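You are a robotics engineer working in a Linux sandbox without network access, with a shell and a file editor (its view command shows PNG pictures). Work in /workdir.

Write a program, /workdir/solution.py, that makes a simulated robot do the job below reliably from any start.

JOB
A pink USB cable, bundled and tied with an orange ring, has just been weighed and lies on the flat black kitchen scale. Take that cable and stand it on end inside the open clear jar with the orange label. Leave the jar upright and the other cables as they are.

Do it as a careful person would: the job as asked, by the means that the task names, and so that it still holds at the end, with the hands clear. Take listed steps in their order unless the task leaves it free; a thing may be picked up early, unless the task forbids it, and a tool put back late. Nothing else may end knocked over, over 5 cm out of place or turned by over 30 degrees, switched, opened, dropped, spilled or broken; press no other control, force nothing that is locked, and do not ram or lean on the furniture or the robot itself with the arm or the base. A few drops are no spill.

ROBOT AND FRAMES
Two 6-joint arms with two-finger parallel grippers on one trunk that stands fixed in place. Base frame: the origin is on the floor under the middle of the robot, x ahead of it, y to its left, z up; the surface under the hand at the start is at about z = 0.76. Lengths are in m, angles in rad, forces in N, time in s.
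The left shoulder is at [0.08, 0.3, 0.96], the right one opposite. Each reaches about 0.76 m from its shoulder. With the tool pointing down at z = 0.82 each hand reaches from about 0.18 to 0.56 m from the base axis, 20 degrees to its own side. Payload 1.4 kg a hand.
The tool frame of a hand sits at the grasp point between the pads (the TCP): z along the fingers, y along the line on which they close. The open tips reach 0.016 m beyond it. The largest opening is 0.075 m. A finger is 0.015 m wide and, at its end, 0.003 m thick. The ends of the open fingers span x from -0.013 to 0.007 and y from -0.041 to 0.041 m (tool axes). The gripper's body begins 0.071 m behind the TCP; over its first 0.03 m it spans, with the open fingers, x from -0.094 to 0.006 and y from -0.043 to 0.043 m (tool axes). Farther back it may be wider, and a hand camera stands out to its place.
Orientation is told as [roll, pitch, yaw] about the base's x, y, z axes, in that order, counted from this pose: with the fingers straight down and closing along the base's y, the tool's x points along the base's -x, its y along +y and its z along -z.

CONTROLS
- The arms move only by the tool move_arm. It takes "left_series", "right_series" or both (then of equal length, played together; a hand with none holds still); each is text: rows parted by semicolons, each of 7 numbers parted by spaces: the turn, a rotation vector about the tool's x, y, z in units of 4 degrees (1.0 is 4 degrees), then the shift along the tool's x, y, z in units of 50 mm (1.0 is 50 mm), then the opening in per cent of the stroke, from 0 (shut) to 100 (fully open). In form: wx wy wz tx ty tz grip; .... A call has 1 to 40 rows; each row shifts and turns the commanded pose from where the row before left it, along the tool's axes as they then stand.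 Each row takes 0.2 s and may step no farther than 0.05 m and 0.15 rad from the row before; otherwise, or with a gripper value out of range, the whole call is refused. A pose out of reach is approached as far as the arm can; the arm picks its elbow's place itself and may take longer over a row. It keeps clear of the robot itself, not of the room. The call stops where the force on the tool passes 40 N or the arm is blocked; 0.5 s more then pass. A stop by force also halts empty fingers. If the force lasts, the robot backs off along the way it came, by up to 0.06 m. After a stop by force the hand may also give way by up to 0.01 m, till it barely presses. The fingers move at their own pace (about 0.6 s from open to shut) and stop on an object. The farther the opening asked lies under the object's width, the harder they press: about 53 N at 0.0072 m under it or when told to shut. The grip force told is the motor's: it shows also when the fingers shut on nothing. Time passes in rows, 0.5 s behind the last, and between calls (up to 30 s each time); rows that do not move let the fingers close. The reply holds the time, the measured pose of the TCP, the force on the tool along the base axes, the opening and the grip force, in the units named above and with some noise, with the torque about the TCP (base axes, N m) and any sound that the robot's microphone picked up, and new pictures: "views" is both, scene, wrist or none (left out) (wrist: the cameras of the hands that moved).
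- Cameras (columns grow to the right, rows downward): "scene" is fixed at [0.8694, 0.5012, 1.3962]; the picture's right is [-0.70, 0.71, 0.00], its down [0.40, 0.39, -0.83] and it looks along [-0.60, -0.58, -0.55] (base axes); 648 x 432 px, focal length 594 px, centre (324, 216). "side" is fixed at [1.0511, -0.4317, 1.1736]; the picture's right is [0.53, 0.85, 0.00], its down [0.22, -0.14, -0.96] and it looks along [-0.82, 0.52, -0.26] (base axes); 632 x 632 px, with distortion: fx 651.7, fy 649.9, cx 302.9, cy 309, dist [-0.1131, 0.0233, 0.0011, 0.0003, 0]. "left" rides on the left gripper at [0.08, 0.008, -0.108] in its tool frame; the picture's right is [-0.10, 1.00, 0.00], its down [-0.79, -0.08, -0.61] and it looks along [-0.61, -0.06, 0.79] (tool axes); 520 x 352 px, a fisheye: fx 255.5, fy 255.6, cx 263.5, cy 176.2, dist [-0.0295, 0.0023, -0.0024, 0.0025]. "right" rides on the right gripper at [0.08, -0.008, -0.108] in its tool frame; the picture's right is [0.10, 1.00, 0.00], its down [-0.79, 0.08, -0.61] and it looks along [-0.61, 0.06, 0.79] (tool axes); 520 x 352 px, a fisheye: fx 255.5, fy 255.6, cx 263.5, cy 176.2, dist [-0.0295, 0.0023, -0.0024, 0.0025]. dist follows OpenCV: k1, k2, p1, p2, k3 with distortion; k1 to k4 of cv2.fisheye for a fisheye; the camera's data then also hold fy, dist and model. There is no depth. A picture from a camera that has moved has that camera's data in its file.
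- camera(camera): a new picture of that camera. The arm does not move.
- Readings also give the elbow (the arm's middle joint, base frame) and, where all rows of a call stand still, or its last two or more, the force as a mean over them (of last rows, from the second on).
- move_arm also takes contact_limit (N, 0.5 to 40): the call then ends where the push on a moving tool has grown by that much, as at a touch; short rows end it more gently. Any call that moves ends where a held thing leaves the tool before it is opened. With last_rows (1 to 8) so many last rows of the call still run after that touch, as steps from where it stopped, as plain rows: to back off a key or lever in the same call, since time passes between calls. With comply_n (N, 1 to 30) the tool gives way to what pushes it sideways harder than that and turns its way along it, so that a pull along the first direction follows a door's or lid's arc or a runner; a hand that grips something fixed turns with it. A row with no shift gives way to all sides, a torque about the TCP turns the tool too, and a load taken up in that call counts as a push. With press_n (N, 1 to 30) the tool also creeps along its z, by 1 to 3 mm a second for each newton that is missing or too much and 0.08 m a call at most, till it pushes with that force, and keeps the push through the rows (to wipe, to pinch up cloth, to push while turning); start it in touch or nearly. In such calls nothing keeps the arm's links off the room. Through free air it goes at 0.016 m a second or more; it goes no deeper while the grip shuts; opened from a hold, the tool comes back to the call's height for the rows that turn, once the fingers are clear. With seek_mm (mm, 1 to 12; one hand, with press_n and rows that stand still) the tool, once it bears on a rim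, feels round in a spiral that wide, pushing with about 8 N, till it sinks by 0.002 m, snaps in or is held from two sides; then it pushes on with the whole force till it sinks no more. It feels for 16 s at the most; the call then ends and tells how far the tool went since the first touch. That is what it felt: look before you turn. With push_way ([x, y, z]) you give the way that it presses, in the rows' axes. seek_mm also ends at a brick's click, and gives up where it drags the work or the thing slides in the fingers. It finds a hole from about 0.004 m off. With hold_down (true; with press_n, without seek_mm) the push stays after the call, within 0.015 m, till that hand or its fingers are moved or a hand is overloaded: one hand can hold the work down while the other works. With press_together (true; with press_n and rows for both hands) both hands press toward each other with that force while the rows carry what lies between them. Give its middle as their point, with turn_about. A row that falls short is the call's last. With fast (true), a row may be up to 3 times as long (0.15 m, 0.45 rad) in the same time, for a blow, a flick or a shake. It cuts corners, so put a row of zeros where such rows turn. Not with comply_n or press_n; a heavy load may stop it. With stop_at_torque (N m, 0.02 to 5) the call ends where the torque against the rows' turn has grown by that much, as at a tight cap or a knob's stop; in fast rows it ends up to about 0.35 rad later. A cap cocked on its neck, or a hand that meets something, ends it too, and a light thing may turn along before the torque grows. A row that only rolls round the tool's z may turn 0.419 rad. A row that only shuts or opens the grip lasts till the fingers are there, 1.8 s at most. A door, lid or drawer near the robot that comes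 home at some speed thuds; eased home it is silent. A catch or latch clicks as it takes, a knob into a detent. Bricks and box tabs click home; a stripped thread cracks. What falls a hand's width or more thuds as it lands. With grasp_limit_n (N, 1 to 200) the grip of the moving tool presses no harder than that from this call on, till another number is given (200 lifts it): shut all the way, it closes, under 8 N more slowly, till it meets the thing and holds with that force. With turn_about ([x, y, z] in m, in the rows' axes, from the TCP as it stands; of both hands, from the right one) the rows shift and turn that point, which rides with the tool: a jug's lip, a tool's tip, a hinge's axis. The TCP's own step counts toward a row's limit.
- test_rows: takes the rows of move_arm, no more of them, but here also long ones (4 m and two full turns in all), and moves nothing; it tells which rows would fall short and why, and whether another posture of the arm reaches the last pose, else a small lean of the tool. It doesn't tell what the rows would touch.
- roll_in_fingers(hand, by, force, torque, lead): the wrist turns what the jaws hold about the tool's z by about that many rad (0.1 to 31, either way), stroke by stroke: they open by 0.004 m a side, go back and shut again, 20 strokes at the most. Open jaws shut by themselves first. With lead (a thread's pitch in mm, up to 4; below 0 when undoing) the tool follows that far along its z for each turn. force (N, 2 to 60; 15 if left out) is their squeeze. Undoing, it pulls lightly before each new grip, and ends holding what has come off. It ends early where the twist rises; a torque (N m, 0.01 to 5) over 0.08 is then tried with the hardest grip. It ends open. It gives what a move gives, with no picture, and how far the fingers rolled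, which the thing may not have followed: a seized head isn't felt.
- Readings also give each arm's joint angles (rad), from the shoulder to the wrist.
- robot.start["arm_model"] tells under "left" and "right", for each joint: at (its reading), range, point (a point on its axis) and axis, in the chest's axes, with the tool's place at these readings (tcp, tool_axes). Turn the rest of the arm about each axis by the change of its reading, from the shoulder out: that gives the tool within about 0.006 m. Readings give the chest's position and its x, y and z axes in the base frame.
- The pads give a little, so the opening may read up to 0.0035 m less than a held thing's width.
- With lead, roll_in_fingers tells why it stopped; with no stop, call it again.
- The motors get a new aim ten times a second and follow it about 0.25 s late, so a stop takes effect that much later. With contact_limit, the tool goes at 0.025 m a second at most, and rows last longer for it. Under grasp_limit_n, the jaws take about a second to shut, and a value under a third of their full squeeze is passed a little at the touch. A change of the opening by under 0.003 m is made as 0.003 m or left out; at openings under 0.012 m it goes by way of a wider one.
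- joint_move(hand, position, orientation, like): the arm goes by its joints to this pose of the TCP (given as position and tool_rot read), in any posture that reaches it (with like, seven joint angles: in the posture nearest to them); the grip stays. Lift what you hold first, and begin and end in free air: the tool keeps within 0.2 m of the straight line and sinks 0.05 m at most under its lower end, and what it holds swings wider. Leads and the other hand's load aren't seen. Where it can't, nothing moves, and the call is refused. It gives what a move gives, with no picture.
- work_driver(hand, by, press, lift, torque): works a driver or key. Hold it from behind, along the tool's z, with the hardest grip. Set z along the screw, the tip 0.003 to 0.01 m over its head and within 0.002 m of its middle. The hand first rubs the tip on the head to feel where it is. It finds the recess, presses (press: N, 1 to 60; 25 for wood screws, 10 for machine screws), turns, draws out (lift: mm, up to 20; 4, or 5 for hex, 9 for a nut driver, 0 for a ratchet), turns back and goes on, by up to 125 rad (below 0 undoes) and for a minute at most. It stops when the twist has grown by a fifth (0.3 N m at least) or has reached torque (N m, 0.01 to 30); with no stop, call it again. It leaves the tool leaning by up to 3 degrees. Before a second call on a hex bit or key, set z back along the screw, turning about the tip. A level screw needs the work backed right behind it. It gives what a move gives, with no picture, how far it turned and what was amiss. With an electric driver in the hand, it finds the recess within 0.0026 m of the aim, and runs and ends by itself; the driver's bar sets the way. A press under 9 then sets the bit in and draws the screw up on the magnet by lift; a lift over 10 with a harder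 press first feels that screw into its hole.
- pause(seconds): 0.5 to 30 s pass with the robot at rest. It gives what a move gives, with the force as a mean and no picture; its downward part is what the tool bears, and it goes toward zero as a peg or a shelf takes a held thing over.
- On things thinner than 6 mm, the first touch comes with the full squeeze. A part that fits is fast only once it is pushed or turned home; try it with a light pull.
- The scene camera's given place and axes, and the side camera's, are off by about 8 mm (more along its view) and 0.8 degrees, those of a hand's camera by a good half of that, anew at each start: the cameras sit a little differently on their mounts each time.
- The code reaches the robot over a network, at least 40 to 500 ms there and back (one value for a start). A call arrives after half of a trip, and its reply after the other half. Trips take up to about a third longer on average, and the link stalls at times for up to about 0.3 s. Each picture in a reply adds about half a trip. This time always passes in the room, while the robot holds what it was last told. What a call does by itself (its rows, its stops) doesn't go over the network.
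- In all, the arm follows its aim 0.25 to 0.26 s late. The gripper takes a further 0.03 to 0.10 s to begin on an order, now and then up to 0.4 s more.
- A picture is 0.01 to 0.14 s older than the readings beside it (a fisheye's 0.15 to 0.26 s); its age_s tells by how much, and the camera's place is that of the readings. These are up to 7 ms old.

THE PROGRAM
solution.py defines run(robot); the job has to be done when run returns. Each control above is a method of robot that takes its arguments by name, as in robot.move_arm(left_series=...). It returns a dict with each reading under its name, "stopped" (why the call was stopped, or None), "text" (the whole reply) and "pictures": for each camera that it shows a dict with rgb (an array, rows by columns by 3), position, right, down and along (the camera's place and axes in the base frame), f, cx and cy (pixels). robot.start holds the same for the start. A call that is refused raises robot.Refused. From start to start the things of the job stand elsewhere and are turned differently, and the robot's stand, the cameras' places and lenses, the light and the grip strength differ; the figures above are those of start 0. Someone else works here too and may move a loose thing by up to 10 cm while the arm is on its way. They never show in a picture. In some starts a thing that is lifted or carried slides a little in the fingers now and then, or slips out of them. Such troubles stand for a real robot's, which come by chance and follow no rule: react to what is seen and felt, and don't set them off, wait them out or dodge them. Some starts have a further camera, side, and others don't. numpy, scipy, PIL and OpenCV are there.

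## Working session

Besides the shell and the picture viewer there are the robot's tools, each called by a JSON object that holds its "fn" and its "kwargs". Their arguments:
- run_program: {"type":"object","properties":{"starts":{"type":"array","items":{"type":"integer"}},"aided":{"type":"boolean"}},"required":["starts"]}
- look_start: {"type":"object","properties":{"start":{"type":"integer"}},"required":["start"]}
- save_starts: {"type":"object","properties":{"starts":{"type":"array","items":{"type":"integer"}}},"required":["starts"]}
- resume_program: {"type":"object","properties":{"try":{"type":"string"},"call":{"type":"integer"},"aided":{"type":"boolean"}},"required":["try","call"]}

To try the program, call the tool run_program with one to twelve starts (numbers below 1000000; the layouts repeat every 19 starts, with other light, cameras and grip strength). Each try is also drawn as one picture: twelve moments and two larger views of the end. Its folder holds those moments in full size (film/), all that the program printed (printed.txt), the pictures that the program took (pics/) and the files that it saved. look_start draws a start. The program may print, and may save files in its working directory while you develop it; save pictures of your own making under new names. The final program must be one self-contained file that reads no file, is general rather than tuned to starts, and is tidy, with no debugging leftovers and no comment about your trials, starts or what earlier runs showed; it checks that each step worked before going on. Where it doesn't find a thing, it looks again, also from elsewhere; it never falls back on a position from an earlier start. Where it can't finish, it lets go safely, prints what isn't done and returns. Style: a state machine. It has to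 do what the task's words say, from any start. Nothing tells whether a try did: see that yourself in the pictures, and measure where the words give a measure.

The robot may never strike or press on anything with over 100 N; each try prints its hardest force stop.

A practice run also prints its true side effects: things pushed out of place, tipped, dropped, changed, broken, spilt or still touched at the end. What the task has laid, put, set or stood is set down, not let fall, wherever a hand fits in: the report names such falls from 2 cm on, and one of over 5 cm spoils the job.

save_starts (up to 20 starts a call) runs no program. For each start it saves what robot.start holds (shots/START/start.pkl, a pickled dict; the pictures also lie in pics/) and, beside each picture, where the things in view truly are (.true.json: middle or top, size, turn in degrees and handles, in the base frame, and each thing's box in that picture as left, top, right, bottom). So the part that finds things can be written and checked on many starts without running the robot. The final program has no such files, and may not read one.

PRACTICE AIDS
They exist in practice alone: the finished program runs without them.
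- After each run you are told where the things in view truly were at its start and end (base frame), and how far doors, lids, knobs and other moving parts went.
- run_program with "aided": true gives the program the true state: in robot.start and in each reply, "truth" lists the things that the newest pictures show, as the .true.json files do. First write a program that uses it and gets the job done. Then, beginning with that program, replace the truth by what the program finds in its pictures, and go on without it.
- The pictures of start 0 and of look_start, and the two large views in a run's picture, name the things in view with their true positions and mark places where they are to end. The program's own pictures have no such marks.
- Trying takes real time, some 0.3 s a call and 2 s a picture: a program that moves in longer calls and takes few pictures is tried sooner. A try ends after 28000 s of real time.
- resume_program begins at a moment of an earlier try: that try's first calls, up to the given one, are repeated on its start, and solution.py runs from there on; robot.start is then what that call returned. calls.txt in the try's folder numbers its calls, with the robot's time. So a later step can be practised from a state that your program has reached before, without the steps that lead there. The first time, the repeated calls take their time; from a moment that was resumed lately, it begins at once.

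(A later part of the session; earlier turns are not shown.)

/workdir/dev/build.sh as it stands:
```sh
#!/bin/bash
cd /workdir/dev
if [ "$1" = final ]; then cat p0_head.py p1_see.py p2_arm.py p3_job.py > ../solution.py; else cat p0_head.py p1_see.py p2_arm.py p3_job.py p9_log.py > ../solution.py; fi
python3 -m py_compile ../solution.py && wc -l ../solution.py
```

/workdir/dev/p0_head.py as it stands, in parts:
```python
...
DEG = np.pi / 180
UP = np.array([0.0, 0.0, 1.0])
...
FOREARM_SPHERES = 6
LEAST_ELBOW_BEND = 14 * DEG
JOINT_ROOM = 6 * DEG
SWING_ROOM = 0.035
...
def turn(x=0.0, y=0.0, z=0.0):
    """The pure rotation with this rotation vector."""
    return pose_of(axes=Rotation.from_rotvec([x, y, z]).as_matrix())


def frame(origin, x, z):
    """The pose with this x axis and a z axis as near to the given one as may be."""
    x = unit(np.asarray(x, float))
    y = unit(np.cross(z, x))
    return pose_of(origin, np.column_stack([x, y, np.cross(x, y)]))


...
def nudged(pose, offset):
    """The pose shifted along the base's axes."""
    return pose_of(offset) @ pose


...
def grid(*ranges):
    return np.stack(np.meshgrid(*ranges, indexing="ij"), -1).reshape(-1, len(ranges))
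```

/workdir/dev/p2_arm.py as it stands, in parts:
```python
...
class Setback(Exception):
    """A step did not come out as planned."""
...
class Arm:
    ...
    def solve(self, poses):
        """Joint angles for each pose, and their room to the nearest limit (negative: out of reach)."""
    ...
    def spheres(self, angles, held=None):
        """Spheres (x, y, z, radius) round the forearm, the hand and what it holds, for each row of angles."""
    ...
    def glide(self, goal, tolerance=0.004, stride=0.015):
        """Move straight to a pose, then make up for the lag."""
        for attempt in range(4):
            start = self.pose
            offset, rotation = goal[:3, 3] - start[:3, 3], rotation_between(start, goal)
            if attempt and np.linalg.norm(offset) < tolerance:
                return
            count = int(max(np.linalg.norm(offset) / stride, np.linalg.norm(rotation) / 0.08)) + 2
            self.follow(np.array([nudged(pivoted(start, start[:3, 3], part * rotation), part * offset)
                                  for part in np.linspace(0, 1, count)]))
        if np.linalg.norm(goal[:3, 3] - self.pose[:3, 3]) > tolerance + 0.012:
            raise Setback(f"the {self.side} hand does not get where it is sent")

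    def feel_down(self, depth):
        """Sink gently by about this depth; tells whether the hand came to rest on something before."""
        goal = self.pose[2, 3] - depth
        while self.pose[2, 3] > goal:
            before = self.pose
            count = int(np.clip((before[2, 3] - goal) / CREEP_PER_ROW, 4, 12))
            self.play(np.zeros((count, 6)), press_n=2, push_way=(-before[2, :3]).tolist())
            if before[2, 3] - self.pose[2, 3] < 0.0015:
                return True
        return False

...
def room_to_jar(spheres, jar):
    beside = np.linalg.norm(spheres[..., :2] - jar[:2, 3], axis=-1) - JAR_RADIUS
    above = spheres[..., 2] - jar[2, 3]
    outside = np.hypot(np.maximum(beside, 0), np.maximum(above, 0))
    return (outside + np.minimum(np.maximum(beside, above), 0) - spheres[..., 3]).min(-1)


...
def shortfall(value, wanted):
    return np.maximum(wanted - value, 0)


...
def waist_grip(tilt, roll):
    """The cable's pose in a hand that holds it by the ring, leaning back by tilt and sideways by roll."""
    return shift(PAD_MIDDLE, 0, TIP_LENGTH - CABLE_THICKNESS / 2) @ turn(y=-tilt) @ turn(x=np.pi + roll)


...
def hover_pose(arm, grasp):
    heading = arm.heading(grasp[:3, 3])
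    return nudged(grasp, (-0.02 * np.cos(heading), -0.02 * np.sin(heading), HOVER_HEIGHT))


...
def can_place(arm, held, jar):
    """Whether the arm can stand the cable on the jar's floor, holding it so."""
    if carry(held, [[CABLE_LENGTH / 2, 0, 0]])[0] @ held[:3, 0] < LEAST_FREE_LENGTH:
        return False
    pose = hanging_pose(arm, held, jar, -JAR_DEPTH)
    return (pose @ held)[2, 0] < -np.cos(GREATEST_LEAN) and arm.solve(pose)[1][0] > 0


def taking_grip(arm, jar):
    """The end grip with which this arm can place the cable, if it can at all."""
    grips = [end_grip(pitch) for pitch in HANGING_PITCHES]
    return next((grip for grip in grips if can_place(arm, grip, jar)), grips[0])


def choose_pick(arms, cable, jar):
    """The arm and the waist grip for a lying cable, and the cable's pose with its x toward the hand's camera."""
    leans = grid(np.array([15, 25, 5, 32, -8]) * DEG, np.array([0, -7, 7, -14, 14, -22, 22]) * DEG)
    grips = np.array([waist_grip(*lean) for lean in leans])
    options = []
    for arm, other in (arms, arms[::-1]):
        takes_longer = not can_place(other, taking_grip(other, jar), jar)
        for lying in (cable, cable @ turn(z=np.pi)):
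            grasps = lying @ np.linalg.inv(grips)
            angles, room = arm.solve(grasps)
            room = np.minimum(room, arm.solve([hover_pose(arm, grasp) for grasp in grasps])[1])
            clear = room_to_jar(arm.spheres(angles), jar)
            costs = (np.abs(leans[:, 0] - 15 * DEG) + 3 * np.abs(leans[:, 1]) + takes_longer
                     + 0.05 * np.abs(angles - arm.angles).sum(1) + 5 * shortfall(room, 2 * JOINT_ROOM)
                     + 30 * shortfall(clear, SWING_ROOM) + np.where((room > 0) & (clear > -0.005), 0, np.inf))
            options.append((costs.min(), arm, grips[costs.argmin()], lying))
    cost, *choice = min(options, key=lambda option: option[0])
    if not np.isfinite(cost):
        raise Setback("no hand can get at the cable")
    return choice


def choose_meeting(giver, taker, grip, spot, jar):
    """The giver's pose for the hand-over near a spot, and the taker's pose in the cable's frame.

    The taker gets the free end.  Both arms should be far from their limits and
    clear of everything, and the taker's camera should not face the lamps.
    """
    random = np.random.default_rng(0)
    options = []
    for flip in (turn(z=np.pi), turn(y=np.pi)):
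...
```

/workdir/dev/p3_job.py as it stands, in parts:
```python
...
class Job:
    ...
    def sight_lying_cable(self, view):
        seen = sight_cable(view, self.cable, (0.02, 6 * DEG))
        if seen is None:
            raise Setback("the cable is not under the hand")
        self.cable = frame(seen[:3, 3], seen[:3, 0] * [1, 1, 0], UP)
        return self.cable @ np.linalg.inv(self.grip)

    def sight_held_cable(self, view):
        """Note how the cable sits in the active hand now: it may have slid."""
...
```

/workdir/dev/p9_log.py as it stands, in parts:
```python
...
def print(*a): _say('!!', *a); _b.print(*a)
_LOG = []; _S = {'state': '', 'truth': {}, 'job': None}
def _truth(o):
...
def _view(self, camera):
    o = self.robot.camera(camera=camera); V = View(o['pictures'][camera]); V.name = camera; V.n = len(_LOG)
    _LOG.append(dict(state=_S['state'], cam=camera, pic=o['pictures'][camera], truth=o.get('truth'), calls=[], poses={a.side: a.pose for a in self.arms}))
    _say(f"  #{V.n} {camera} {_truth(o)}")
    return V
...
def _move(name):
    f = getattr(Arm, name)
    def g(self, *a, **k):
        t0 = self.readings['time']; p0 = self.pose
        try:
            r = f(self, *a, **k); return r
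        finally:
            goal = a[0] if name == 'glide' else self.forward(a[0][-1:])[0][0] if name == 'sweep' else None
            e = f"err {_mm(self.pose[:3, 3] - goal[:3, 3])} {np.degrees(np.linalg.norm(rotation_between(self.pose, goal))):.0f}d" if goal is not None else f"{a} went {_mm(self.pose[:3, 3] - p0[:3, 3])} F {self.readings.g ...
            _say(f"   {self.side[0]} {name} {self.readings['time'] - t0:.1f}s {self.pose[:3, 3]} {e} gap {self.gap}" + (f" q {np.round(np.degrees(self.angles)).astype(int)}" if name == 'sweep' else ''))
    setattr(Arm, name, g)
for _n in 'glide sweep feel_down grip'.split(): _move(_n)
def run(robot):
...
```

View /workdir/v/a.png

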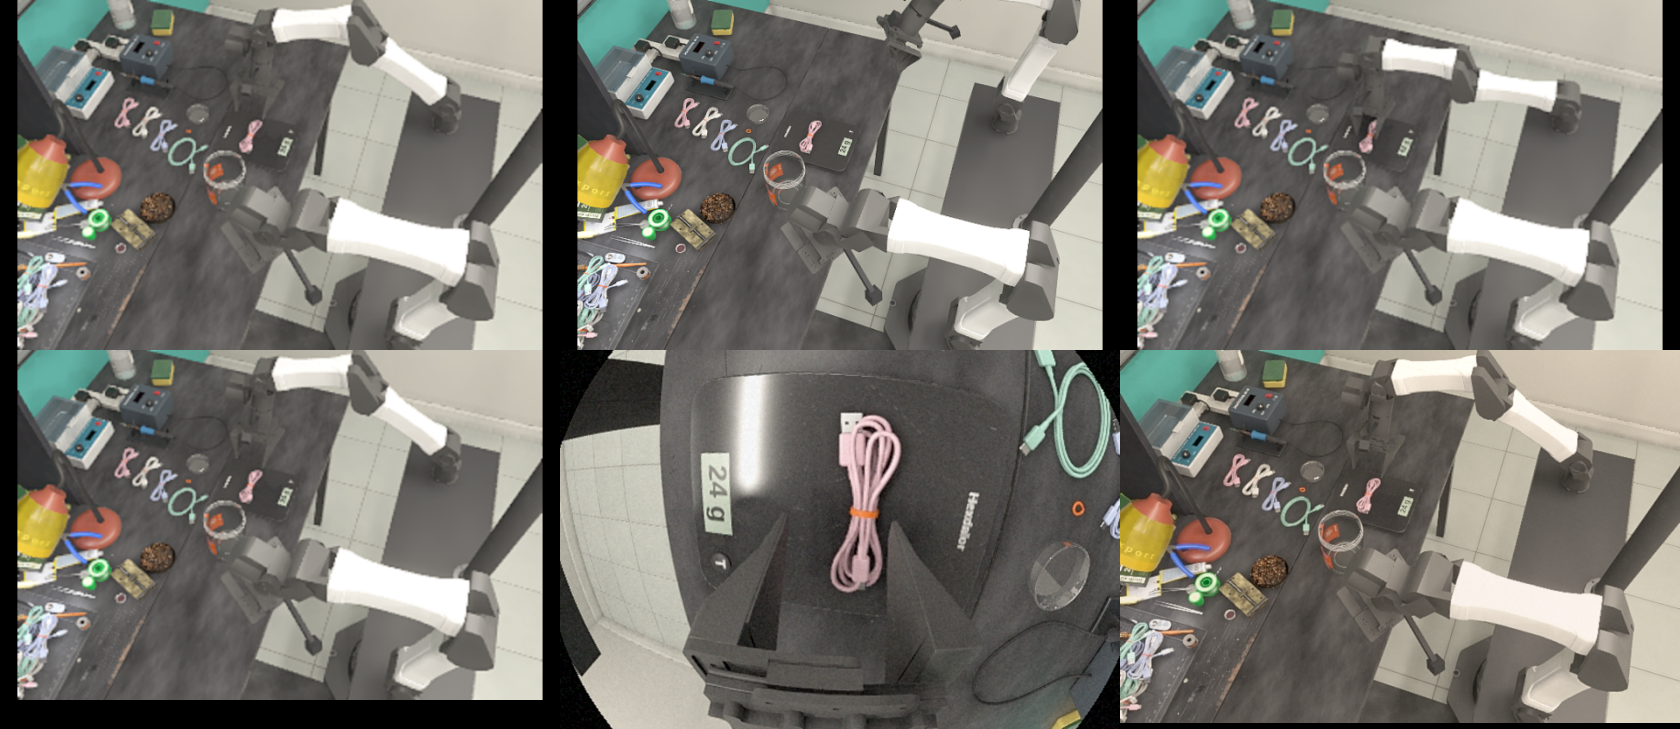

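```bash
cd /workdir/dev && python3 - <<'E'
s=open('p0_head.py').read()
s=s.replace("LEAST_ELBOW_BEND = 14 * DEG","LEAST_ELBOW_BEND = 24 * DEG                             # a straighter arm is hard to steer")
open('p0_head.py','w').write(s)
s=open('p2_arm.py').read()
s=s.replace('''        """Move straight to a pose, then make up for the lag."""
''','''        """Move straight to a pose, then make up for the lag."""
        if self.solve(goal)[1][0] < -0.03:
            raise Setback(f"a pose is out of the {self.side} arm's reach")
''')
a=s.index("def choose_pick");b=s.index("def choose_meeting")
s=s[:a]+'''def choose_waist_grip(arm, cable, jar):
    """The cost of the best way for an arm to grip a lying cable by its ring, and that grip."""
    leans = grid(np.array([12, 22, 3, 32, -8]) * DEG, np.array([0, -5, 5, -10, 10, -16, 16, -22, 22]) * DEG)
    grips = np.array([waist_grip(*lean) for lean in leans])
    grasps = cable @ np.linalg.inv(grips)
    angles, room = arm.solve(grasps)
    room = np.minimum(room, arm.solve([nudged(grasp, 0.04 * UP) for grasp in grasps])[1])
    hover_room = arm.solve([hover_pose(arm, grasp) for grasp in grasps])[1]
    clear = room_to_jar(arm.spheres(angles), jar)
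    costs = (np.abs(leans[:, 0] - 12 * DEG) + 2 * np.abs(leans[:, 1]) + 0.05 * np.abs(angles - arm.angles).sum(1)
             + 3 * shortfall(room, 18 * DEG) + 30 * shortfall(clear, SWING_ROOM))
    costs[(np.minimum(room, hover_room) <= 0) | (clear < -0.005)] = np.inf
    return costs.min(), grips[costs.argmin()]


def choose_pick(arms, cable, jar):
    """The arm and the waist grip for a lying cable, and the cable's pose with its x toward the hand's camera."""
    options = []
    for arm, other in (arms, arms[::-1]):
        extra_hand_over = not can_place(other, taking_grip(other, jar), jar)
        for lying in (cable, cable @ turn(z=np.pi)):
            cost, grip = choose_waist_grip(arm, lying, jar)
            options.append((cost + extra_hand_over, arm, grip, lying))
    cost, *choice = min(options, key=lambda option: option[0])
    if not np.isfinite(cost):
        raise Setback("no hand can get at the cable")
    return choice


'''+s[b:]
s=s.replace("press_n=2","press_n=1")
open('p2_arm.py','w').write(s)
s=open('p3_job.py').read()
s=s.replace('''        self.cable = frame(seen[:3, 3], seen[:3, 0] * [1, 1, 0], UP)
''','''        self.cable = frame(seen[:3, 3], seen[:3, 0] * [1, 1, 0], UP)
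        if self.active.solve(self.cable @ np.linalg.inv(self.grip))[1][0] < JOINT_ROOM:
            self.grip = choose_waist_grip(self.active, self.cable, self.jar)[1]
''')
open('p3_job.py','w').write(s)
s=open('p9_log.py').read()
s=s.replace("    setattr(Arm, name, g)\n","""            if EXTRA and (_S['state'] == 'release' or _S['state'] == 'lower' and name == 'feel_down'): _view(_S['job'], 'side')
    setattr(Arm, name, g)
""").replace("_LOG = [];","EXTRA = True\n_LOG = [];")
open('p9_log.py','w').write(s)
E
./build.sh; python3 t4.py | grep -v beta | cut -c1-120 | paste - - | cut -c1-200
```

```text
1126 ../solution.py
0 right tilt 12 roll -0 x[0. 1.] room 18 [r j0.249 t0.074 o0.334 L2.4]	   [l j0.030 t0.096 o0.146 L1.3] lean 0/9 lean 0/23 lean 0/35 lean 0/45 1.7s
1 right tilt 12 roll -0 x[0. 1.] room 18 [r j0.140 t0.074 o0.334 L2.4]	   [l j0.030 t0.116 o0.183 L1.4] lean 0/22 lean 0/33 lean 0/44 lean 0/54 1.6s
2 right tilt 12 roll 5 x[0. 1.] room 14 [r j0.214 t0.072 o0.307 L2.6]	   [l j0.030 t0.082 o0.216 L1.5] lean 0/24 lean 0/34 lean 0/45 lean 0/57 1.6s
3 right tilt 3 roll -0 x[-0. -1.] room 27 [r j0.078 t0.074 o0.244 L1.5]	   [l j0.030 t0.105 o0.182 L1.4] lean 0/15 lean 0/28 lean 0/40 lean 0/49 1.6s
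4 right tilt 12 roll -0 x[0. 1.] room 18 [r j0.178 t0.074 o0.334 L2.4]	   [l j0.030 t0.116 o0.183 L1.4] lean 0/26 lean 0/36 lean 0/47 lean 0/60 1.6s
5 right tilt 12 roll -0 x[0. 1.] room 18 [r j0.129 t0.074 o0.334 L2.4]	   [l j0.030 t0.084 o0.163 L1.2] lean 0/9 lean 0/24 lean 0/36 lean 0/46 1.7s
6 right tilt 12 roll -0 x[0. 1.] room 18 [r j0.241 t0.074 o0.334 L2.4]	   [l j0.029 t0.096 o0.146 L1.3] lean 0/11 lean 0/25 lean 0/37 lean 0/47 1.7s
7 right tilt 12 roll -0 x[0. 1.] room 25 [r j0.142 t0.074 o0.373 L2.3]	   [l j0.029 t0.104 o0.145 L1.5] lean 0/21 lean 0/33 lean 0/44 lean 0/54 1.7s
8 right tilt 12 roll -0 x[0. 1.] room 18 [r j0.241 t0.074 o0.334 L2.4]	   [l j0.030 t0.096 o0.146 L1.4] lean 0/28 lean 0/37 lean 0/48 lean 0/62 1.6s
9 right tilt 12 roll 5 x[0. 1.] room 19 [r j0.108 t0.072 o0.344 L2.5]	   [l j0.029 t0.091 o0.177 L1.3] lean 12/9 lean 10/13 lean 6/9 lean 2/10 1.7s
10 right tilt 12 roll 5 x[0. 1.] room 19 [r j0.260 t0.072 o0.344 L2.5]	   [l j0.030 t0.103 o0.174 L1.4] lean 0/14 lean 0/28 lean 0/39 lean 0/49 1.7s
11 right tilt 12 roll 5 x[0. 1.] room 14 [r j0.162 t0.072 o0.307 L2.6]	   [l j0.030 t0.129 o0.181 L1.4] lean 4/7 lean 2/14 lean 0/22 lean 0/33 1.6s
12 right tilt 12 roll -0 x[0. 1.] room 18 [r j0.174 t0.074 o0.334 L2.4]	   [l j0.030 t0.119 o0.173 L1.2] lean 2/8 lean 0/16 lean 0/29 lean 0/40 1.7s
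13 right tilt 12 roll -0 x[0. 1.] room 12 [r j0.200 t0.074 o0.294 L2.5]	   [l j0.029 t0.086 o0.212 L1.3] lean 0/26 lean 0/35 lean 0/46 lean 0/59 1.6s
14 right tilt 12 roll 5 x[0. 1.] room 19 [r j0.248 t0.072 o0.344 L2.5]	   [l j0.030 t0.111 o0.169 L1.6] lean 0/25 lean 0/35 lean 0/46 lean 0/59 1.6s
15 right tilt 12 roll -0 x[0. 1.] room 18 [r j0.188 t0.074 o0.334 L2.4]	   [l j0.029 t0.084 o0.163 L1.3] lean 0/26 lean 0/36 lean 0/47 lean 0/60 1.6s
16 right tilt 12 roll -0 x[0. 1.] room 18 [r j0.194 t0.074 o0.334 L2.4]	   [l j0.030 t0.116 o0.183 L1.4] lean 0/29 lean 0/38 lean 0/49 lean 0/63 1.6s
17 right tilt 12 roll -0 x[-0. -1.] room 32 [r j0.072 t0.074 o0.312 L1.4]	   [l j0.029 t0.100 o0.117 L1.2] lean 0/12 lean 0/25 lean 0/37 lean 0/47 1.6s
18 right tilt 3 roll -0 x[-0. -1.] room 27 [r j0.127 t0.074 o0.244 L1.5]	   [l j0.029 t0.105 o0.182 L1.3] lean 0/29 lean 0/38 lean 0/49 lean 0/63 1.7s
```

{"fn": "run_program", "kwargs": {"starts": [3,9], "aided": true}}

```text
start 3: the program ran to its end; ended at 116 s after 76 calls; force stops 0; side effects: none; picture: runs/009_start3/film.png
truly, at the start (base frame, m): pink tied USB cable middle [0.467, -0.099, 0.785], turned -90.0 degrees; clear cable jar middle [0.491, 0.106, 0.828], turned -162.0 degrees; kitchen scale tare button middle [0.364, -0.155, 0.779], slid to -0.0 (shut 0.0, open 0.002); kitchen scale middle [0.45, -0.1, 0.769], turned -90.0 degrees; copper wool tip cleaner middle [0.62, 0.193, 0.776], turned -90.0 degrees; holder jaw middle [0.654, 0.268, 0.776], slid to -0.0 (shut 0.0, open 0.03); circuit board holder middle [0.655, 0.267, 0.769], turned -112.0 degrees; rosin dish middle [0.661, 0.323, 0.763], turned -90.0 degrees; soldering iron cord middle [0.695, -0.269, 0.768]; glass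 dipping dish middle [0.65, -0.135, 0.77], turned -90.0 degrees; green small USB plug middle [0.587, -0.034, 0.764], turned -122.0 degrees; green wide USB plug middle [0.591, 0.045, 0.763], turned 114.0 degrees; copper wire spool middle [0.709, 0.414, 0.775], turned -90.0 degrees; loose orange rubber ring middle [0.657, -0.075, 0.761]; paste pot lid middle [0.751, 0.316, 0.784], turned -90.0 degrees; green solder spool middle [0.743, 0.26, 0.775], turned -110.0 degrees
truly, at the end (base frame, m): pink tied USB cable middle [0.481, 0.107, 0.818], turned 156.0 degrees; clear cable jar middle [0.49, 0.106, 0.828], turned -162.0 degrees; kitchen scale tare button middle [0.364, -0.155, 0.779], slid to -0.0 (shut 0.0, open 0.002); kitchen scale middle [0.45, -0.1, 0.769], turned -90.0 degrees; copper wool tip cleaner middle [0.62, 0.193, 0.776], turned -90.0 degrees; holder jaw middle [0.654, 0.268, 0.776], slid to -0.0 (shut 0.0, open 0.03); circuit board holder middle [0.655, 0.267, 0.769], turned -112.0 degrees; glass dipping dish middle [0.65, -0.135, 0.77], turned -90.0 degrees; rosin dish middle [0.661, 0.323, 0.763], turned -90.0 degrees; soldering iron cord middle [0.695, -0.269, 0.768]; green small USB plug middle [0.587, -0.034, 0.764], turned -122.0 degrees; green wide USB plug middle [0.591, 0.045, 0.763], turned 114.0 degrees; loose orange rubber ring middle [0.657, -0.075, 0.761]
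truly, parts that move: kitchen scale tare button slides from 0 (shut) to 2 (open) mm: -0 at the start, -0 to -0 on the way, -0 at the end; holder jaw slides from 0 (shut) to 30 (open) mm: -0 at the start, -0 to -0 on the way, -0 at the end; lamp shade turns from -25 (shut) to 35 (open) degrees: -0 at the start, -0 to -0 on the way, -0 at the end
Done: the cable stands in the jar.

start 9: the program ran to its end; ended at 103 s after 74 calls; force stops 0; side effects: none; picture: runs/009_start9/film.png
truly, at the start (base frame, m): pink tied USB cable middle [0.567, -0.149, 0.785], turned -90.0 degrees; clear cable jar middle [0.562, 0.04, 0.828], turned 65.0 degrees; kitchen scale tare button middle [0.464, -0.205, 0.779], slid to -0.0 (shut 0.0, open 0.002); kitchen scale middle [0.55, -0.15, 0.769], turned -90.0 degrees; copper wool tip cleaner middle [0.72, 0.143, 0.776], turned -90.0 degrees; holder jaw middle [0.754, 0.218, 0.776], slid to -0.0 (shut 0.0, open 0.03); green small USB plug middle [0.687, -0.084, 0.764], turned -122.0 degrees; circuit board holder middle [0.755, 0.217, 0.769], turned -112.0 degrees; rosin dish middle [0.761, 0.273, 0.763], turned -90.0 degrees; glass dipping dish middle [0.75, -0.185, 0.77], turned -90.0 degrees; soldering iron cord middle [0.795, -0.319, 0.768]; loose orange rubber ring middle [0.757, -0.125, 0.761]; copper wire spool middle [0.809, 0.364, 0.775], turned -90.0 degrees; green wide USB plug middle [0.691, -0.005, 0.763], turned 114.0 degrees; green untied USB cable middle [0.739, -0.05, 0.764]
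truly, at the end (base frame, m): pink tied USB cable middle [0.58, 0.029, 0.821], turned 151.0 degrees; clear cable jar middle [0.562, 0.04, 0.828], turned 64.0 degrees; kitchen scale tare button middle [0.464, -0.205, 0.779], slid to -0.0 (shut 0.0, open 0.002); kitchen scale middle [0.55, -0.15, 0.769], turned -90.0 degrees
truly, parts that move: kitchen scale tare button slides from 0 (shut) to 2 (open) mm: -0 at the start, -0 to -0 on the way, -0 at the end; holder jaw slides from 0 (shut) to 30 (open) mm: -0 at the start, -0 to -0 on the way, -0 at the end
Done: the cable stands in the jar.
```

```bash
cd /workdir/dev && ls && cat build.sh && wc -l p*.py && cat p0_head.py p1_see.py
```

```text
base.py
build.sh
cam.py
col.py
col2.py
e1.py
e2.py
e3.py
fitjar.py
fitjar2.py
hand.py
kin.py
mk.sh
mont.py
o1.py
o2.py
p0_head.py
p1_see.py
p2_arm.py
p3_job.py
p9_log.py
reach.py
rs.py
show.py
t1.py
t2.py
t3.py
t4.py
vw.py
#!/bin/bash
cd /workdir/dev
if [ "$1" = final ]; then cat p0_head.py p1_see.py p2_arm.py p3_job.py > ../solution.py; else cat p0_head.py p1_see.py p2_arm.py p3_job.py p9_log.py > ../solution.py; fi
python3 -m py_compile ../solution.py && wc -l ../solution.py
  141 p0_head.py
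  280 p1_see.py
  325 p2_arm.py
  318 p3_job.py
   62 p9_log.py
 1126 total
"""Stand the tied pink USB cable on end inside the clear jar.

The jar is deeper than the cable is long, so the cable has to hang from the
finger tips.  One hand lifts it by its tied waist, the other takes it over by
one end, and lowers it to the jar's floor, guided by its own camera.

Poses are 4 x 4 matrices in the base frame; lengths are in m, angles in rad.
A cable's pose has its origin in the ring, x along the bundle and z across its
flat faces.  A jar's pose has its origin in the middle of the mouth, z upward.
"""
from collections import namedtuple
from enum import Enum, auto
from functools import cached_property

import cv2
import numpy as np
from scipy.optimize import least_squares
from scipy.spatial.transform import Rotation

DEG = np.pi / 180
UP = np.array([0.0, 0.0, 1.0])

TABLE_Z = 0.76
SCALE_Z = TABLE_Z + 0.018
WORK_AREA = np.array([[0.28, -0.46], [0.72, 0.46]])     # corners of what the hands can reach

CABLE_LENGTH = 0.117
CABLE_BREADTH = 0.034
CABLE_THICKNESS = 0.013

JAR_RADIUS = 0.052
JAR_HEIGHT = 0.136
JAR_DEPTH = 0.132
JAR_NECK = ((0.049, 0.0), (0.051, -0.019))              # bright circles: radius, height
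JAR_FLOOR = ((0.027, -0.132), (0.042, -0.132))
JAR_LABEL = (-0.065, -0.100)                            # heights within the label

FULL_OPENING = 0.075
EMPTY_GAP = 0.004
TIP_LENGTH = 0.016                                      # from the TCP to the finger tips
PAD_MIDDLE = -0.004                                     # along the tool's x
CAMERA_WAY = np.array([-0.61, 0.0, 0.79])               # in the tool frame
HAND_SPHERES = np.array([                               # x, y, z in the tool frame, radius
    [-0.003, -0.012, 0.0, 0.018], [-0.003, 0.012, 0.0, 0.018],
    [-0.02, -0.02, -0.035, 0.027], [-0.02, 0.02, -0.035, 0.027],
    [-0.02, -0.025, -0.075, 0.03], [-0.02, 0.025, -0.075, 0.03],
    [-0.068, -0.02, -0.078, 0.028], [-0.068, 0.02, -0.078, 0.028],
    [-0.043, 0.0, -0.12, 0.04], [-0.043, 0.0, -0.167, 0.05],
    [0.03, 0.0, -0.115, 0.015], [0.08, 0.0, -0.108, 0.022]])
FOREARM_SPHERES = 6
LEAST_ELBOW_BEND = 24 * DEG                             # a straighter arm is hard to steer
JOINT_ROOM = 6 * DEG
SWING_ROOM = 0.035
CREEP_PER_ROW = 0.0035

LOOKOUT_Z = 1.04
LOOKOUTS = ((0.37, 0.03, 30 * DEG, 35 * DEG),           # ahead, inward, heading inward, pitch
            (0.36, 0.10, 15 * DEG, 5 * DEG),
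            (0.44, -0.04, 55 * DEG, 40 * DEG))
HOVER_HEIGHT = 0.075
WAIST_GAP = (0.009, 0.03)                               # least and greatest, for a sound grip
FLAT_GAP = (0.005, 0.019)
MEETING_Z = 0.93
MEETING_LEEWAY = np.array([0.05, 0.15, 0.08])
TAKING_STANDOFFS = (0.085, 0.055, 0.03)
TAKING_SLACKS = ((0.013, 4 * DEG), (0.006, 2 * DEG), (0.004, 2 * DEG))
END_GRIP_DEPTH = 0.02                                   # from the cable's end to the TCP
LEAST_FREE_LENGTH = 0.078                               # from the TCP to the cable's foot
HANGING_PITCHES = np.array([25, 35, 45]) * DEG          # at the first, the fingers' wedge is upright
FINGER_OFFSET = 0.05                                    # how far the wedge moves off, per rad of pitch
GREATEST_LEAN = 9 * DEG

CABLE_SCORE = 0.65                                      # least scores that count as a find
JAR_SCORE = 0.25
STANDING_SHARE = 0.4

MOST_SETBACKS = 10
MOST_STEPS = 90


# ---------------------------------------------------------------- geometry

def unit(v):
    return v / np.linalg.norm(v, axis=-1, keepdims=True)


def ramp(x, low, high):
    return np.clip((x - low) / (high - low), 0.0, 1.0)


def pose_of(position=(0, 0, 0), axes=None):
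    pose = np.eye(4)
    pose[:3, 3] = position
    if axes is not None:
        pose[:3, :3] = axes
    return pose


def shift(x=0.0, y=0.0, z=0.0):
    return pose_of((x, y, z))


def turn(x=0.0, y=0.0, z=0.0):
    """The pure rotation with this rotation vector."""
    return pose_of(axes=Rotation.from_rotvec([x, y, z]).as_matrix())


def frame(origin, x, z):
    """The pose with this x axis and a z axis as near to the given one as may be."""
    x = unit(np.asarray(x, float))
    y = unit(np.cross(z, x))
    return pose_of(origin, np.column_stack([x, y, np.cross(x, y)]))


def carry(pose, points):
    """Points given in a pose's axes (or in each of several poses'), in the base frame."""
    return np.asarray(points) @ np.swapaxes(pose[..., :3, :3], -1, -2) + pose[..., None, :3, 3]


def rotation_between(start, end):
    return Rotation.from_matrix(end[..., :3, :3] @ np.swapaxes(start[..., :3, :3], -1, -2)).as_rotvec()


def nudged(pose, offset):
    """The pose shifted along the base's axes."""
    return pose_of(offset) @ pose


def pivoted(pose, pivot, rotation):
    """The pose turned about a point by a rotation vector, both in the base frame."""
    return pose_of(pivot) @ turn(*rotation) @ pose_of(-pivot) @ pose


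def circle(radius, height, count):
    angle = np.linspace(0, 2 * np.pi, count, endpoint=False)
    return np.column_stack([radius * np.cos(angle), radius * np.sin(angle), np.full(count, height)])


def grid(*ranges):
    return np.stack(np.meshgrid(*ranges, indexing="ij"), -1).reshape(-1, len(ranges))


# ---------------------------------------------------------------- pictures

class View:
    """One picture, with its camera's model and its colour maps."""

    def __init__(self, picture):
        self.rgb = np.asarray(picture["rgb"], np.float32)
        self.position = np.array(picture["position"], float)
        axes = np.column_stack([picture["right"], picture["down"], picture["along"]])
        self.axes = Rotation.from_matrix(axes).as_matrix()
        self.focal = np.array([picture["f"], picture.get("fy", picture["f"])])
        self.centre = np.array([picture["cx"], picture["cy"]])
        self.fisheye = picture.get("model") == "fisheye"
        self.dist = np.zeros(5)
        for index, value in enumerate(picture.get("dist", ())):
            self.dist[index] = value

    def project(self, points):
        x, y, z = np.moveaxis((points - self.position) @ self.axes, -1, 0)
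        if self.fisheye:
            radius = np.hypot(x, y) + 1e-12
            angle = np.minimum(np.arctan2(radius, z), 1.4)
            gain = angle * np.polyval([*self.dist[3::-1], 1], angle ** 2) / radius
            x, y = x * gain, y * gain
        else:
            k1, k2, p1, p2, k3 = self.dist
            x, y = x / np.maximum(z, 1e-3), y / np.maximum(z, 1e-3)
            r2 = np.minimum(x * x + y * y, 1.0)
            gain = np.polyval([k3, k2, k1, 1], r2)
            x, y = x * gain + 2 * p1 * x * y + p2 * (r2 + 2 * x * x), y * gain + 2 * p2 * x * y + p1 * (r2 + 2 * y * y)
        return (np.stack([x, y], -1) * self.focal + self.centre).astype(np.float32)

    @staticmethod
    def sample(layer, pixels):
        """A map's values at these pixels; zero outside the picture."""
        flat = pixels.reshape(-1, 2).astype(np.float32)
        padded = np.vstack([flat, np.zeros((-len(flat) % 512, 2), np.float32)]).reshape(-1, 512, 2)
        return cv2.remap(layer, padded, None, cv2.INTER_LINEAR).ravel()[:len(flat)].reshape(pixels.shape[:-1])

    def at(self, layer, points):
        return self.sample(layer, self.project(points))

    def shows(self, points):
        return self.at(np.ones(self.rgb.shape[:2], np.float32), points) > 0.99

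    @cached_property
    def tints(self):
        """Brightness, and red and blue against green with the picture's cast taken out."""
        smooth = cv2.GaussianBlur(self.rgb, (0, 0), 0.7)
        log = np.log(smooth + 12)
        red, blue = log[..., 0] - log[..., 1], log[..., 2] - log[..., 1]
        plain = (smooth.min(2) > 25) & (smooth.max(2) < 245)
        if plain.any():
            red, blue = red - np.median(red[plain]), blue - np.median(blue[plain])
        return smooth[..., 0], red, blue

    @cached_property
    def pink(self):
        light, red, blue = self.tints
        grain = 3.5 / (light + 1)
        fringe = cv2.dilate(self.orange, np.ones((3, 3))) if self.fisheye else 0.0
        return (ramp(light, 28, 48) * ramp(red - grain, 0.0, 0.06) * ramp(red + blue - grain, 0.03, 0.12)
                * ramp(red - blue, -0.06, 0.0) * ramp(red - blue, 0.5, 0.3) * (1 - fringe))

    @cached_property
    def deep_pink(self):
        """Pink graded by its depth, so that faint reflections count little."""
        return self.pink * ramp(self.tints[1], 0.03, 0.18)

    @cached_property
    def orange(self):
        light, red, blue = self.tints
        return ramp(light, 55, 90) * ramp(red, 0.2, 0.35) * ramp(red - blue, 0.28, 0.55)

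    @cached_property
    def shine(self):
        """Whiteness, evened out so that a bright line stands out alike on any ground."""
        return cv2.GaussianBlur(np.log(self.rgb.min(2) + 25), (0, 0), 0.7)


# ---------------------------------------------------------------- finding the cable

Bundle = namedtuple("Bundle", "score ring ends")


def bundle_end(view, half, breadth):
    """Where the pink stops along a pose's x axis, about half a cable's length from its origin."""
    alongs, acrosses = np.arange(0.03, 0.095, 0.0005), np.arange(-breadth / 2, breadth / 2, 0.0005)
    strip = view.at(view.deep_pink, carry(half, grid(alongs, acrosses, [0.0]))).reshape(len(alongs), -1)
    profile = cv2.blur(strip, (6, 1)).max(1)
    fall = np.correlate(profile, np.r_[np.full(8, 1 / 8), np.full(4, -1 / 4), np.zeros(4)], "same")
    likely = np.exp(-0.5 * ((alongs - CABLE_LENGTH / 2) / 0.011) ** 2)
    return carry(half, [[alongs[np.argmax((fall + 0.05) * likely)], 0, 0]])[0]


def match_bundle(view, plane, span, angles, breadth, cell=0.0015):
    """Bundles seen on a plane, best first: pink, of the cable's length, with an orange ring.

    The ring is sought within span (along x and y) of the plane's origin, and
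    the bundle at these angles to its x.  Ring and ends are points of the plane.
    """
    border = int(0.085 / cell)
    xs, ys = (np.arange(-int(s / cell) - border, int(s / cell) + border + 1) * cell for s in span)
    cells = np.stack(np.meshgrid(xs, ys), -1)
    pixels = view.project(carry(plane, np.dstack([cells, np.zeros(cells.shape[:2])])))
    orange = view.sample(view.orange, pixels)
    disc = cv2.getStructuringElement(cv2.MORPH_ELLIPSE, (int(0.004 / cell) * 2 + 1,) * 2)
    body = cv2.morphologyEx(view.sample(view.pink, pixels), cv2.MORPH_CLOSE, disc)

    def along_across(offsets, angle):
        return offsets @ [np.cos(angle), np.sin(angle)], offsets @ [-np.sin(angle), np.cos(angle)]

    window = np.stack(np.meshgrid(*[np.arange(-border, border + 1) * cell] * 2), -1)
    shapes = []
    for angle in angles:
        along, across = np.abs(along_across(window, angle))
        half = np.interp(along, [0.008, 0.035], [0.007, breadth / 2])
        lobes = (along > 0.005) & (along < 0.05) & (across < 0.7 * half)
        around = (along < 0.08) & (across < half + 0.016) & ((across > half + 0.006) | (along > 0.068))
        shapes.append(cv2.filter2D(body, -1, (lobes / lobes.sum() - around / around.sum()).astype(np.float32)))
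    shape = np.max(shapes, 0)
    spot = cv2.GaussianBlur(orange, (0, 0), 0.002 / cell) - 0.7 * cv2.GaussianBlur(orange, (0, 0), 0.008 / cell)
    score = shape * (0.55 + 0.45 * ramp(spot, 0.02, 0.35)) + 0.1 * spot * (shape > 0.2)
    score[(np.abs(cells) > span).any(-1)] = 0

    found = []
    while score.max() > 0.3 and len(found) < 4:
        peak = np.unravel_index(score.argmax(), score.shape)
        ring, angle = cells[peak], angles[np.argmax([s[peak] for s in shapes])]
        for _ in range(3):
            along, across = along_across(cells - ring, angle)
            inside = (np.abs(along) < 0.055) & (np.abs(across) < breadth / 2 + 0.006)
            weights = body[inside] + 1e-6
            middle = np.average(cells[inside], 0, weights)
            spread = np.cov(cells[inside].T, aweights=weights)
            angle += (np.arctan2(2 * spread[0, 1], spread[0, 0] - spread[1, 1]) / 2 - angle + np.pi / 2) % np.pi - np.pi / 2
            axis = np.array([np.cos(angle), np.sin(angle)])
            ring = middle + axis * ((ring - middle) @ axis)
        pose = plane @ shift(*ring) @ turn(z=angle)
        ends = [bundle_end(view, half, breadth) for half in (pose @ turn(z=np.pi), pose)]
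        found.append(Bundle(float(score[peak]), pose[:3, 3], np.array(ends)))
        score[np.linalg.norm(cells - cells[peak], axis=-1) < 0.06] = 0
    return found


def lying_cables(view, middle, span, cell):
    """The cables that lie flat within span of a point, at about its height: poses and scores."""
    bundles = match_bundle(view, pose_of(middle), span, np.arange(0, 180, 10) * DEG, CABLE_BREADTH, cell)
    return [(frame(b.ring, b.ends[1] - b.ends[0], UP), b.score) for b in bundles if b.score > CABLE_SCORE]


def sight_cable(view, expected, slack, pivot=None):
    """The pose of a cable that is nearly where expected, seen from any side, or None.

    Its length in the picture tells its distance.  What the picture leaves open
    follows from slack: how far it may have shifted and turned.  A pivot is the
    point where fingers hold it; they hide its first end.
    """
    plane = frame(expected[:3, 3], expected[:3, 0], view.position - expected[:3, 3])
    section = plane[:3, 1:3].T @ expected[:3, 1:3] * [CABLE_BREADTH, CABLE_THICKNESS]
    breadth, depth = np.linalg.norm(section, axis=1)
    bundles = match_bundle(view, plane, (0.045, 0.045), np.arange(-24, 25, 4) * DEG, breadth, 0.001)
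    if not bundles:
        return None
    seen = unit(np.vstack([bundles[0].ring, bundles[0].ends]) - view.position)
    doubt = np.array([[0.12 * depth], [0.002 if pivot is None else 0.008], [0.002]])
    weights = np.linalg.norm(plane[:3, 3] - view.position) / doubt
    pivot = expected[:3, 3] if pivot is None else pivot
    ways, rounding = np.array([[-1.0], [1.0]]), 0.35 * depth

    def moved(change):
        return nudged(pivoted(expected, pivot, change[3:] * slack[1]), change[:3] * slack[0])

    def misfit(change):
        ring, axis = moved(change)[:3, [3, 0]].T
        loops = ring + ways * axis * (CABLE_LENGTH / 2 - rounding)
        rays = unit(loops - view.position)
        outline = loops + ways * rounding * unit(axis - rays * (rays @ axis)[:, None])
        marks = np.vstack([ring + 0.004 * plane[:3, 2], outline])
        errors = (unit(marks - view.position) - seen) * weights
        tempered = errors / (1 + (errors ** 2).sum(1, keepdims=True) / 9) ** 0.4
        return np.r_[tempered.ravel(), change]

    starts = np.zeros(6), np.r_[(bundles[0].ring - expected[:3, 3]) / slack[0], 0, 0, 0]
    fit = min((least_squares(misfit, start) for start in starts), key=lambda fit: fit.cost)
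    return moved(fit.x) if fit.cost < 15 else None


# ---------------------------------------------------------------- finding the jar

def jar_poses(parameters):
    """Poses from rows of: the middle of the mouth, and the lean about x and y."""
    poses = np.tile(np.eye(4), (len(parameters), 1, 1))
    poses[:, :3, 3] = parameters[:, :3]
    poses[:, :3, :3] = Rotation.from_rotvec(np.column_stack([parameters[:, 3:], np.zeros(len(parameters))])).as_matrix()
    return poses


def line_strength(view, poses, circles, width):
    """How well these circles of the jar fall on bright lines, for each pose: up to 1."""
    pixels = view.project(carry(poses[:, None], np.array([circle(*c, 48) for c in circles])))
    tangent = np.roll(pixels, 1, -2) - np.roll(pixels, -1, -2)
    normal = width * unit(tangent[..., ::-1] * [1, -1] + 1e-6)
    on, inner, outer = (view.sample(view.shine, pixels + k * normal) for k in (0, -1, 1))
    ridge = on - 0.5 * np.maximum(inner, outer) - 0.25 * (inner + outer)
    seen = np.minimum(inner, outer) > 3.0
    return (np.tanh(np.maximum(ridge, -0.05) / 0.15) * seen).mean((1, 2))


def label_share(view, poses):
    """The share of orange where the label would show, for each pose."""
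    band = np.vstack([circle(JAR_RADIUS * 0.95, height, 16) for height in JAR_LABEL])
    return view.at(view.orange, carry(poses, band)).mean(-1)


def fit_jar(view, start, spread, lean):
    """The pose near start (five parameters) that fits the picture best, and its score."""
    random = np.random.default_rng(0)
    ray = unit(start[:3] - view.position)
    distance = np.linalg.norm(start[:3] - view.position)
    width = np.clip(0.0025 * view.focal[0] / distance, 1.7, 4.0)
    covariance = np.diag([spread ** 2] * 3 + [lean ** 2] * 2)
    covariance[:3, :3] += np.outer(ray, ray) * (2 * spread) ** 2
    mean, best, best_score = start, start, -1.0
    for count in (700, 400, 300, 200, 150, 150, 100, 100):
        trials = np.vstack([best, random.multivariate_normal(mean, covariance, count)])
        poses = jar_poses(trials)
        scores = (line_strength(view, poses, JAR_NECK, width) + 0.2 * line_strength(view, poses, JAR_FLOOR, width)
                  - 0.01 * (trials[:, 3:] ** 2).sum(1) / (4 * DEG) ** 2)
        elite = trials[np.argsort(-scores)[:16]]
        best, best_score = elite[0], scores.max()
        mean = elite[:8].mean(0)
        covariance = 0.15 * covariance + (elite - mean).T @ (elite - mean) / len(elite)
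    return jar_poses(best[None])[0], float(best_score)


def find_jar(view, middle, span):
    """The jar's pose within span of a point, as this camera sees it, or None."""
    step = 0.005
    heights = np.arange(-0.024, 0.025, 0.008) if view.fisheye else np.zeros(1)
    places = middle + grid(*(np.arange(-s, s + step, step) for s in span), [0.0])
    ridges = cv2.dilate(ramp(view.shine - cv2.GaussianBlur(view.shine, (0, 0), 2.5), 0.0, 0.15), np.ones((2, 2)))
    ridges = cv2.GaussianBlur(ridges, (0, 0), 1.0)
    neck = np.vstack([circle(0.05, height, 24) for height in (0.0, -0.009, -0.019)])
    beside = np.vstack([circle(0.032, -0.009, 12), circle(0.068, -0.009, 12)])
    if max(span) > 0.1:
        places = places[label_share(view, jar_poses(np.pad(places, ((0, 0), (0, 2))))) > 0.02]
    if not len(places):
        return None
    places = (places[:, None] + heights[:, None] * UP).reshape(-1, 3)
    rough = np.concatenate([view.at(ridges, part[:, None] + neck).mean(1) - view.at(ridges, part[:, None] + beside).mean(1)
                            for part in np.array_split(places, len(places) // 4000 + 1)])
    fits = []
    for _ in range(3):
        place = places[rough.argmax()]
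        fits.append(fit_jar(view, np.r_[place, 0, 0], 0.005, (2.5 if view.fisheye else 0.5) * DEG))
        rough[np.linalg.norm(places - place, axis=1) < 0.015] = -1
    pose, score = max(fits, key=lambda fit: fit[1])
    return (pose, score) if score > JAR_SCORE else None


def standing_share(view, jar):
    """How much of the best line from the jar's floor up to its neck looks pink."""
    feet = np.vstack([circle(0.0, -JAR_DEPTH, 1), circle(0.015, -JAR_DEPTH, 6), circle(0.03, -JAR_DEPTH, 12)])
    tops = np.vstack([circle(0.0, -0.02, 1), circle(0.02, -0.02, 12), circle(0.04, -0.025, 30)])
    lines = np.linspace(feet[:, None], tops[None], 24)
    return view.at(view.pink, carry(jar, lines)).mean(0).max()


def agreed(finds):
    """The pose on which several cameras' finds (pose and score) agree best, or None."""
    if not finds:
        return None
    places = np.array([pose[:3, 3] for pose, _ in finds])
    scores = np.array([score for _, score in finds])
    near = np.linalg.norm(places[:, None, :2] - places[:, :2], axis=-1) < 0.06
    best = np.argmax(near @ scores + 0.5 * scores)
    return pose_of(np.median(places[near[best]], 0), finds[best][0][:3, :3])
```

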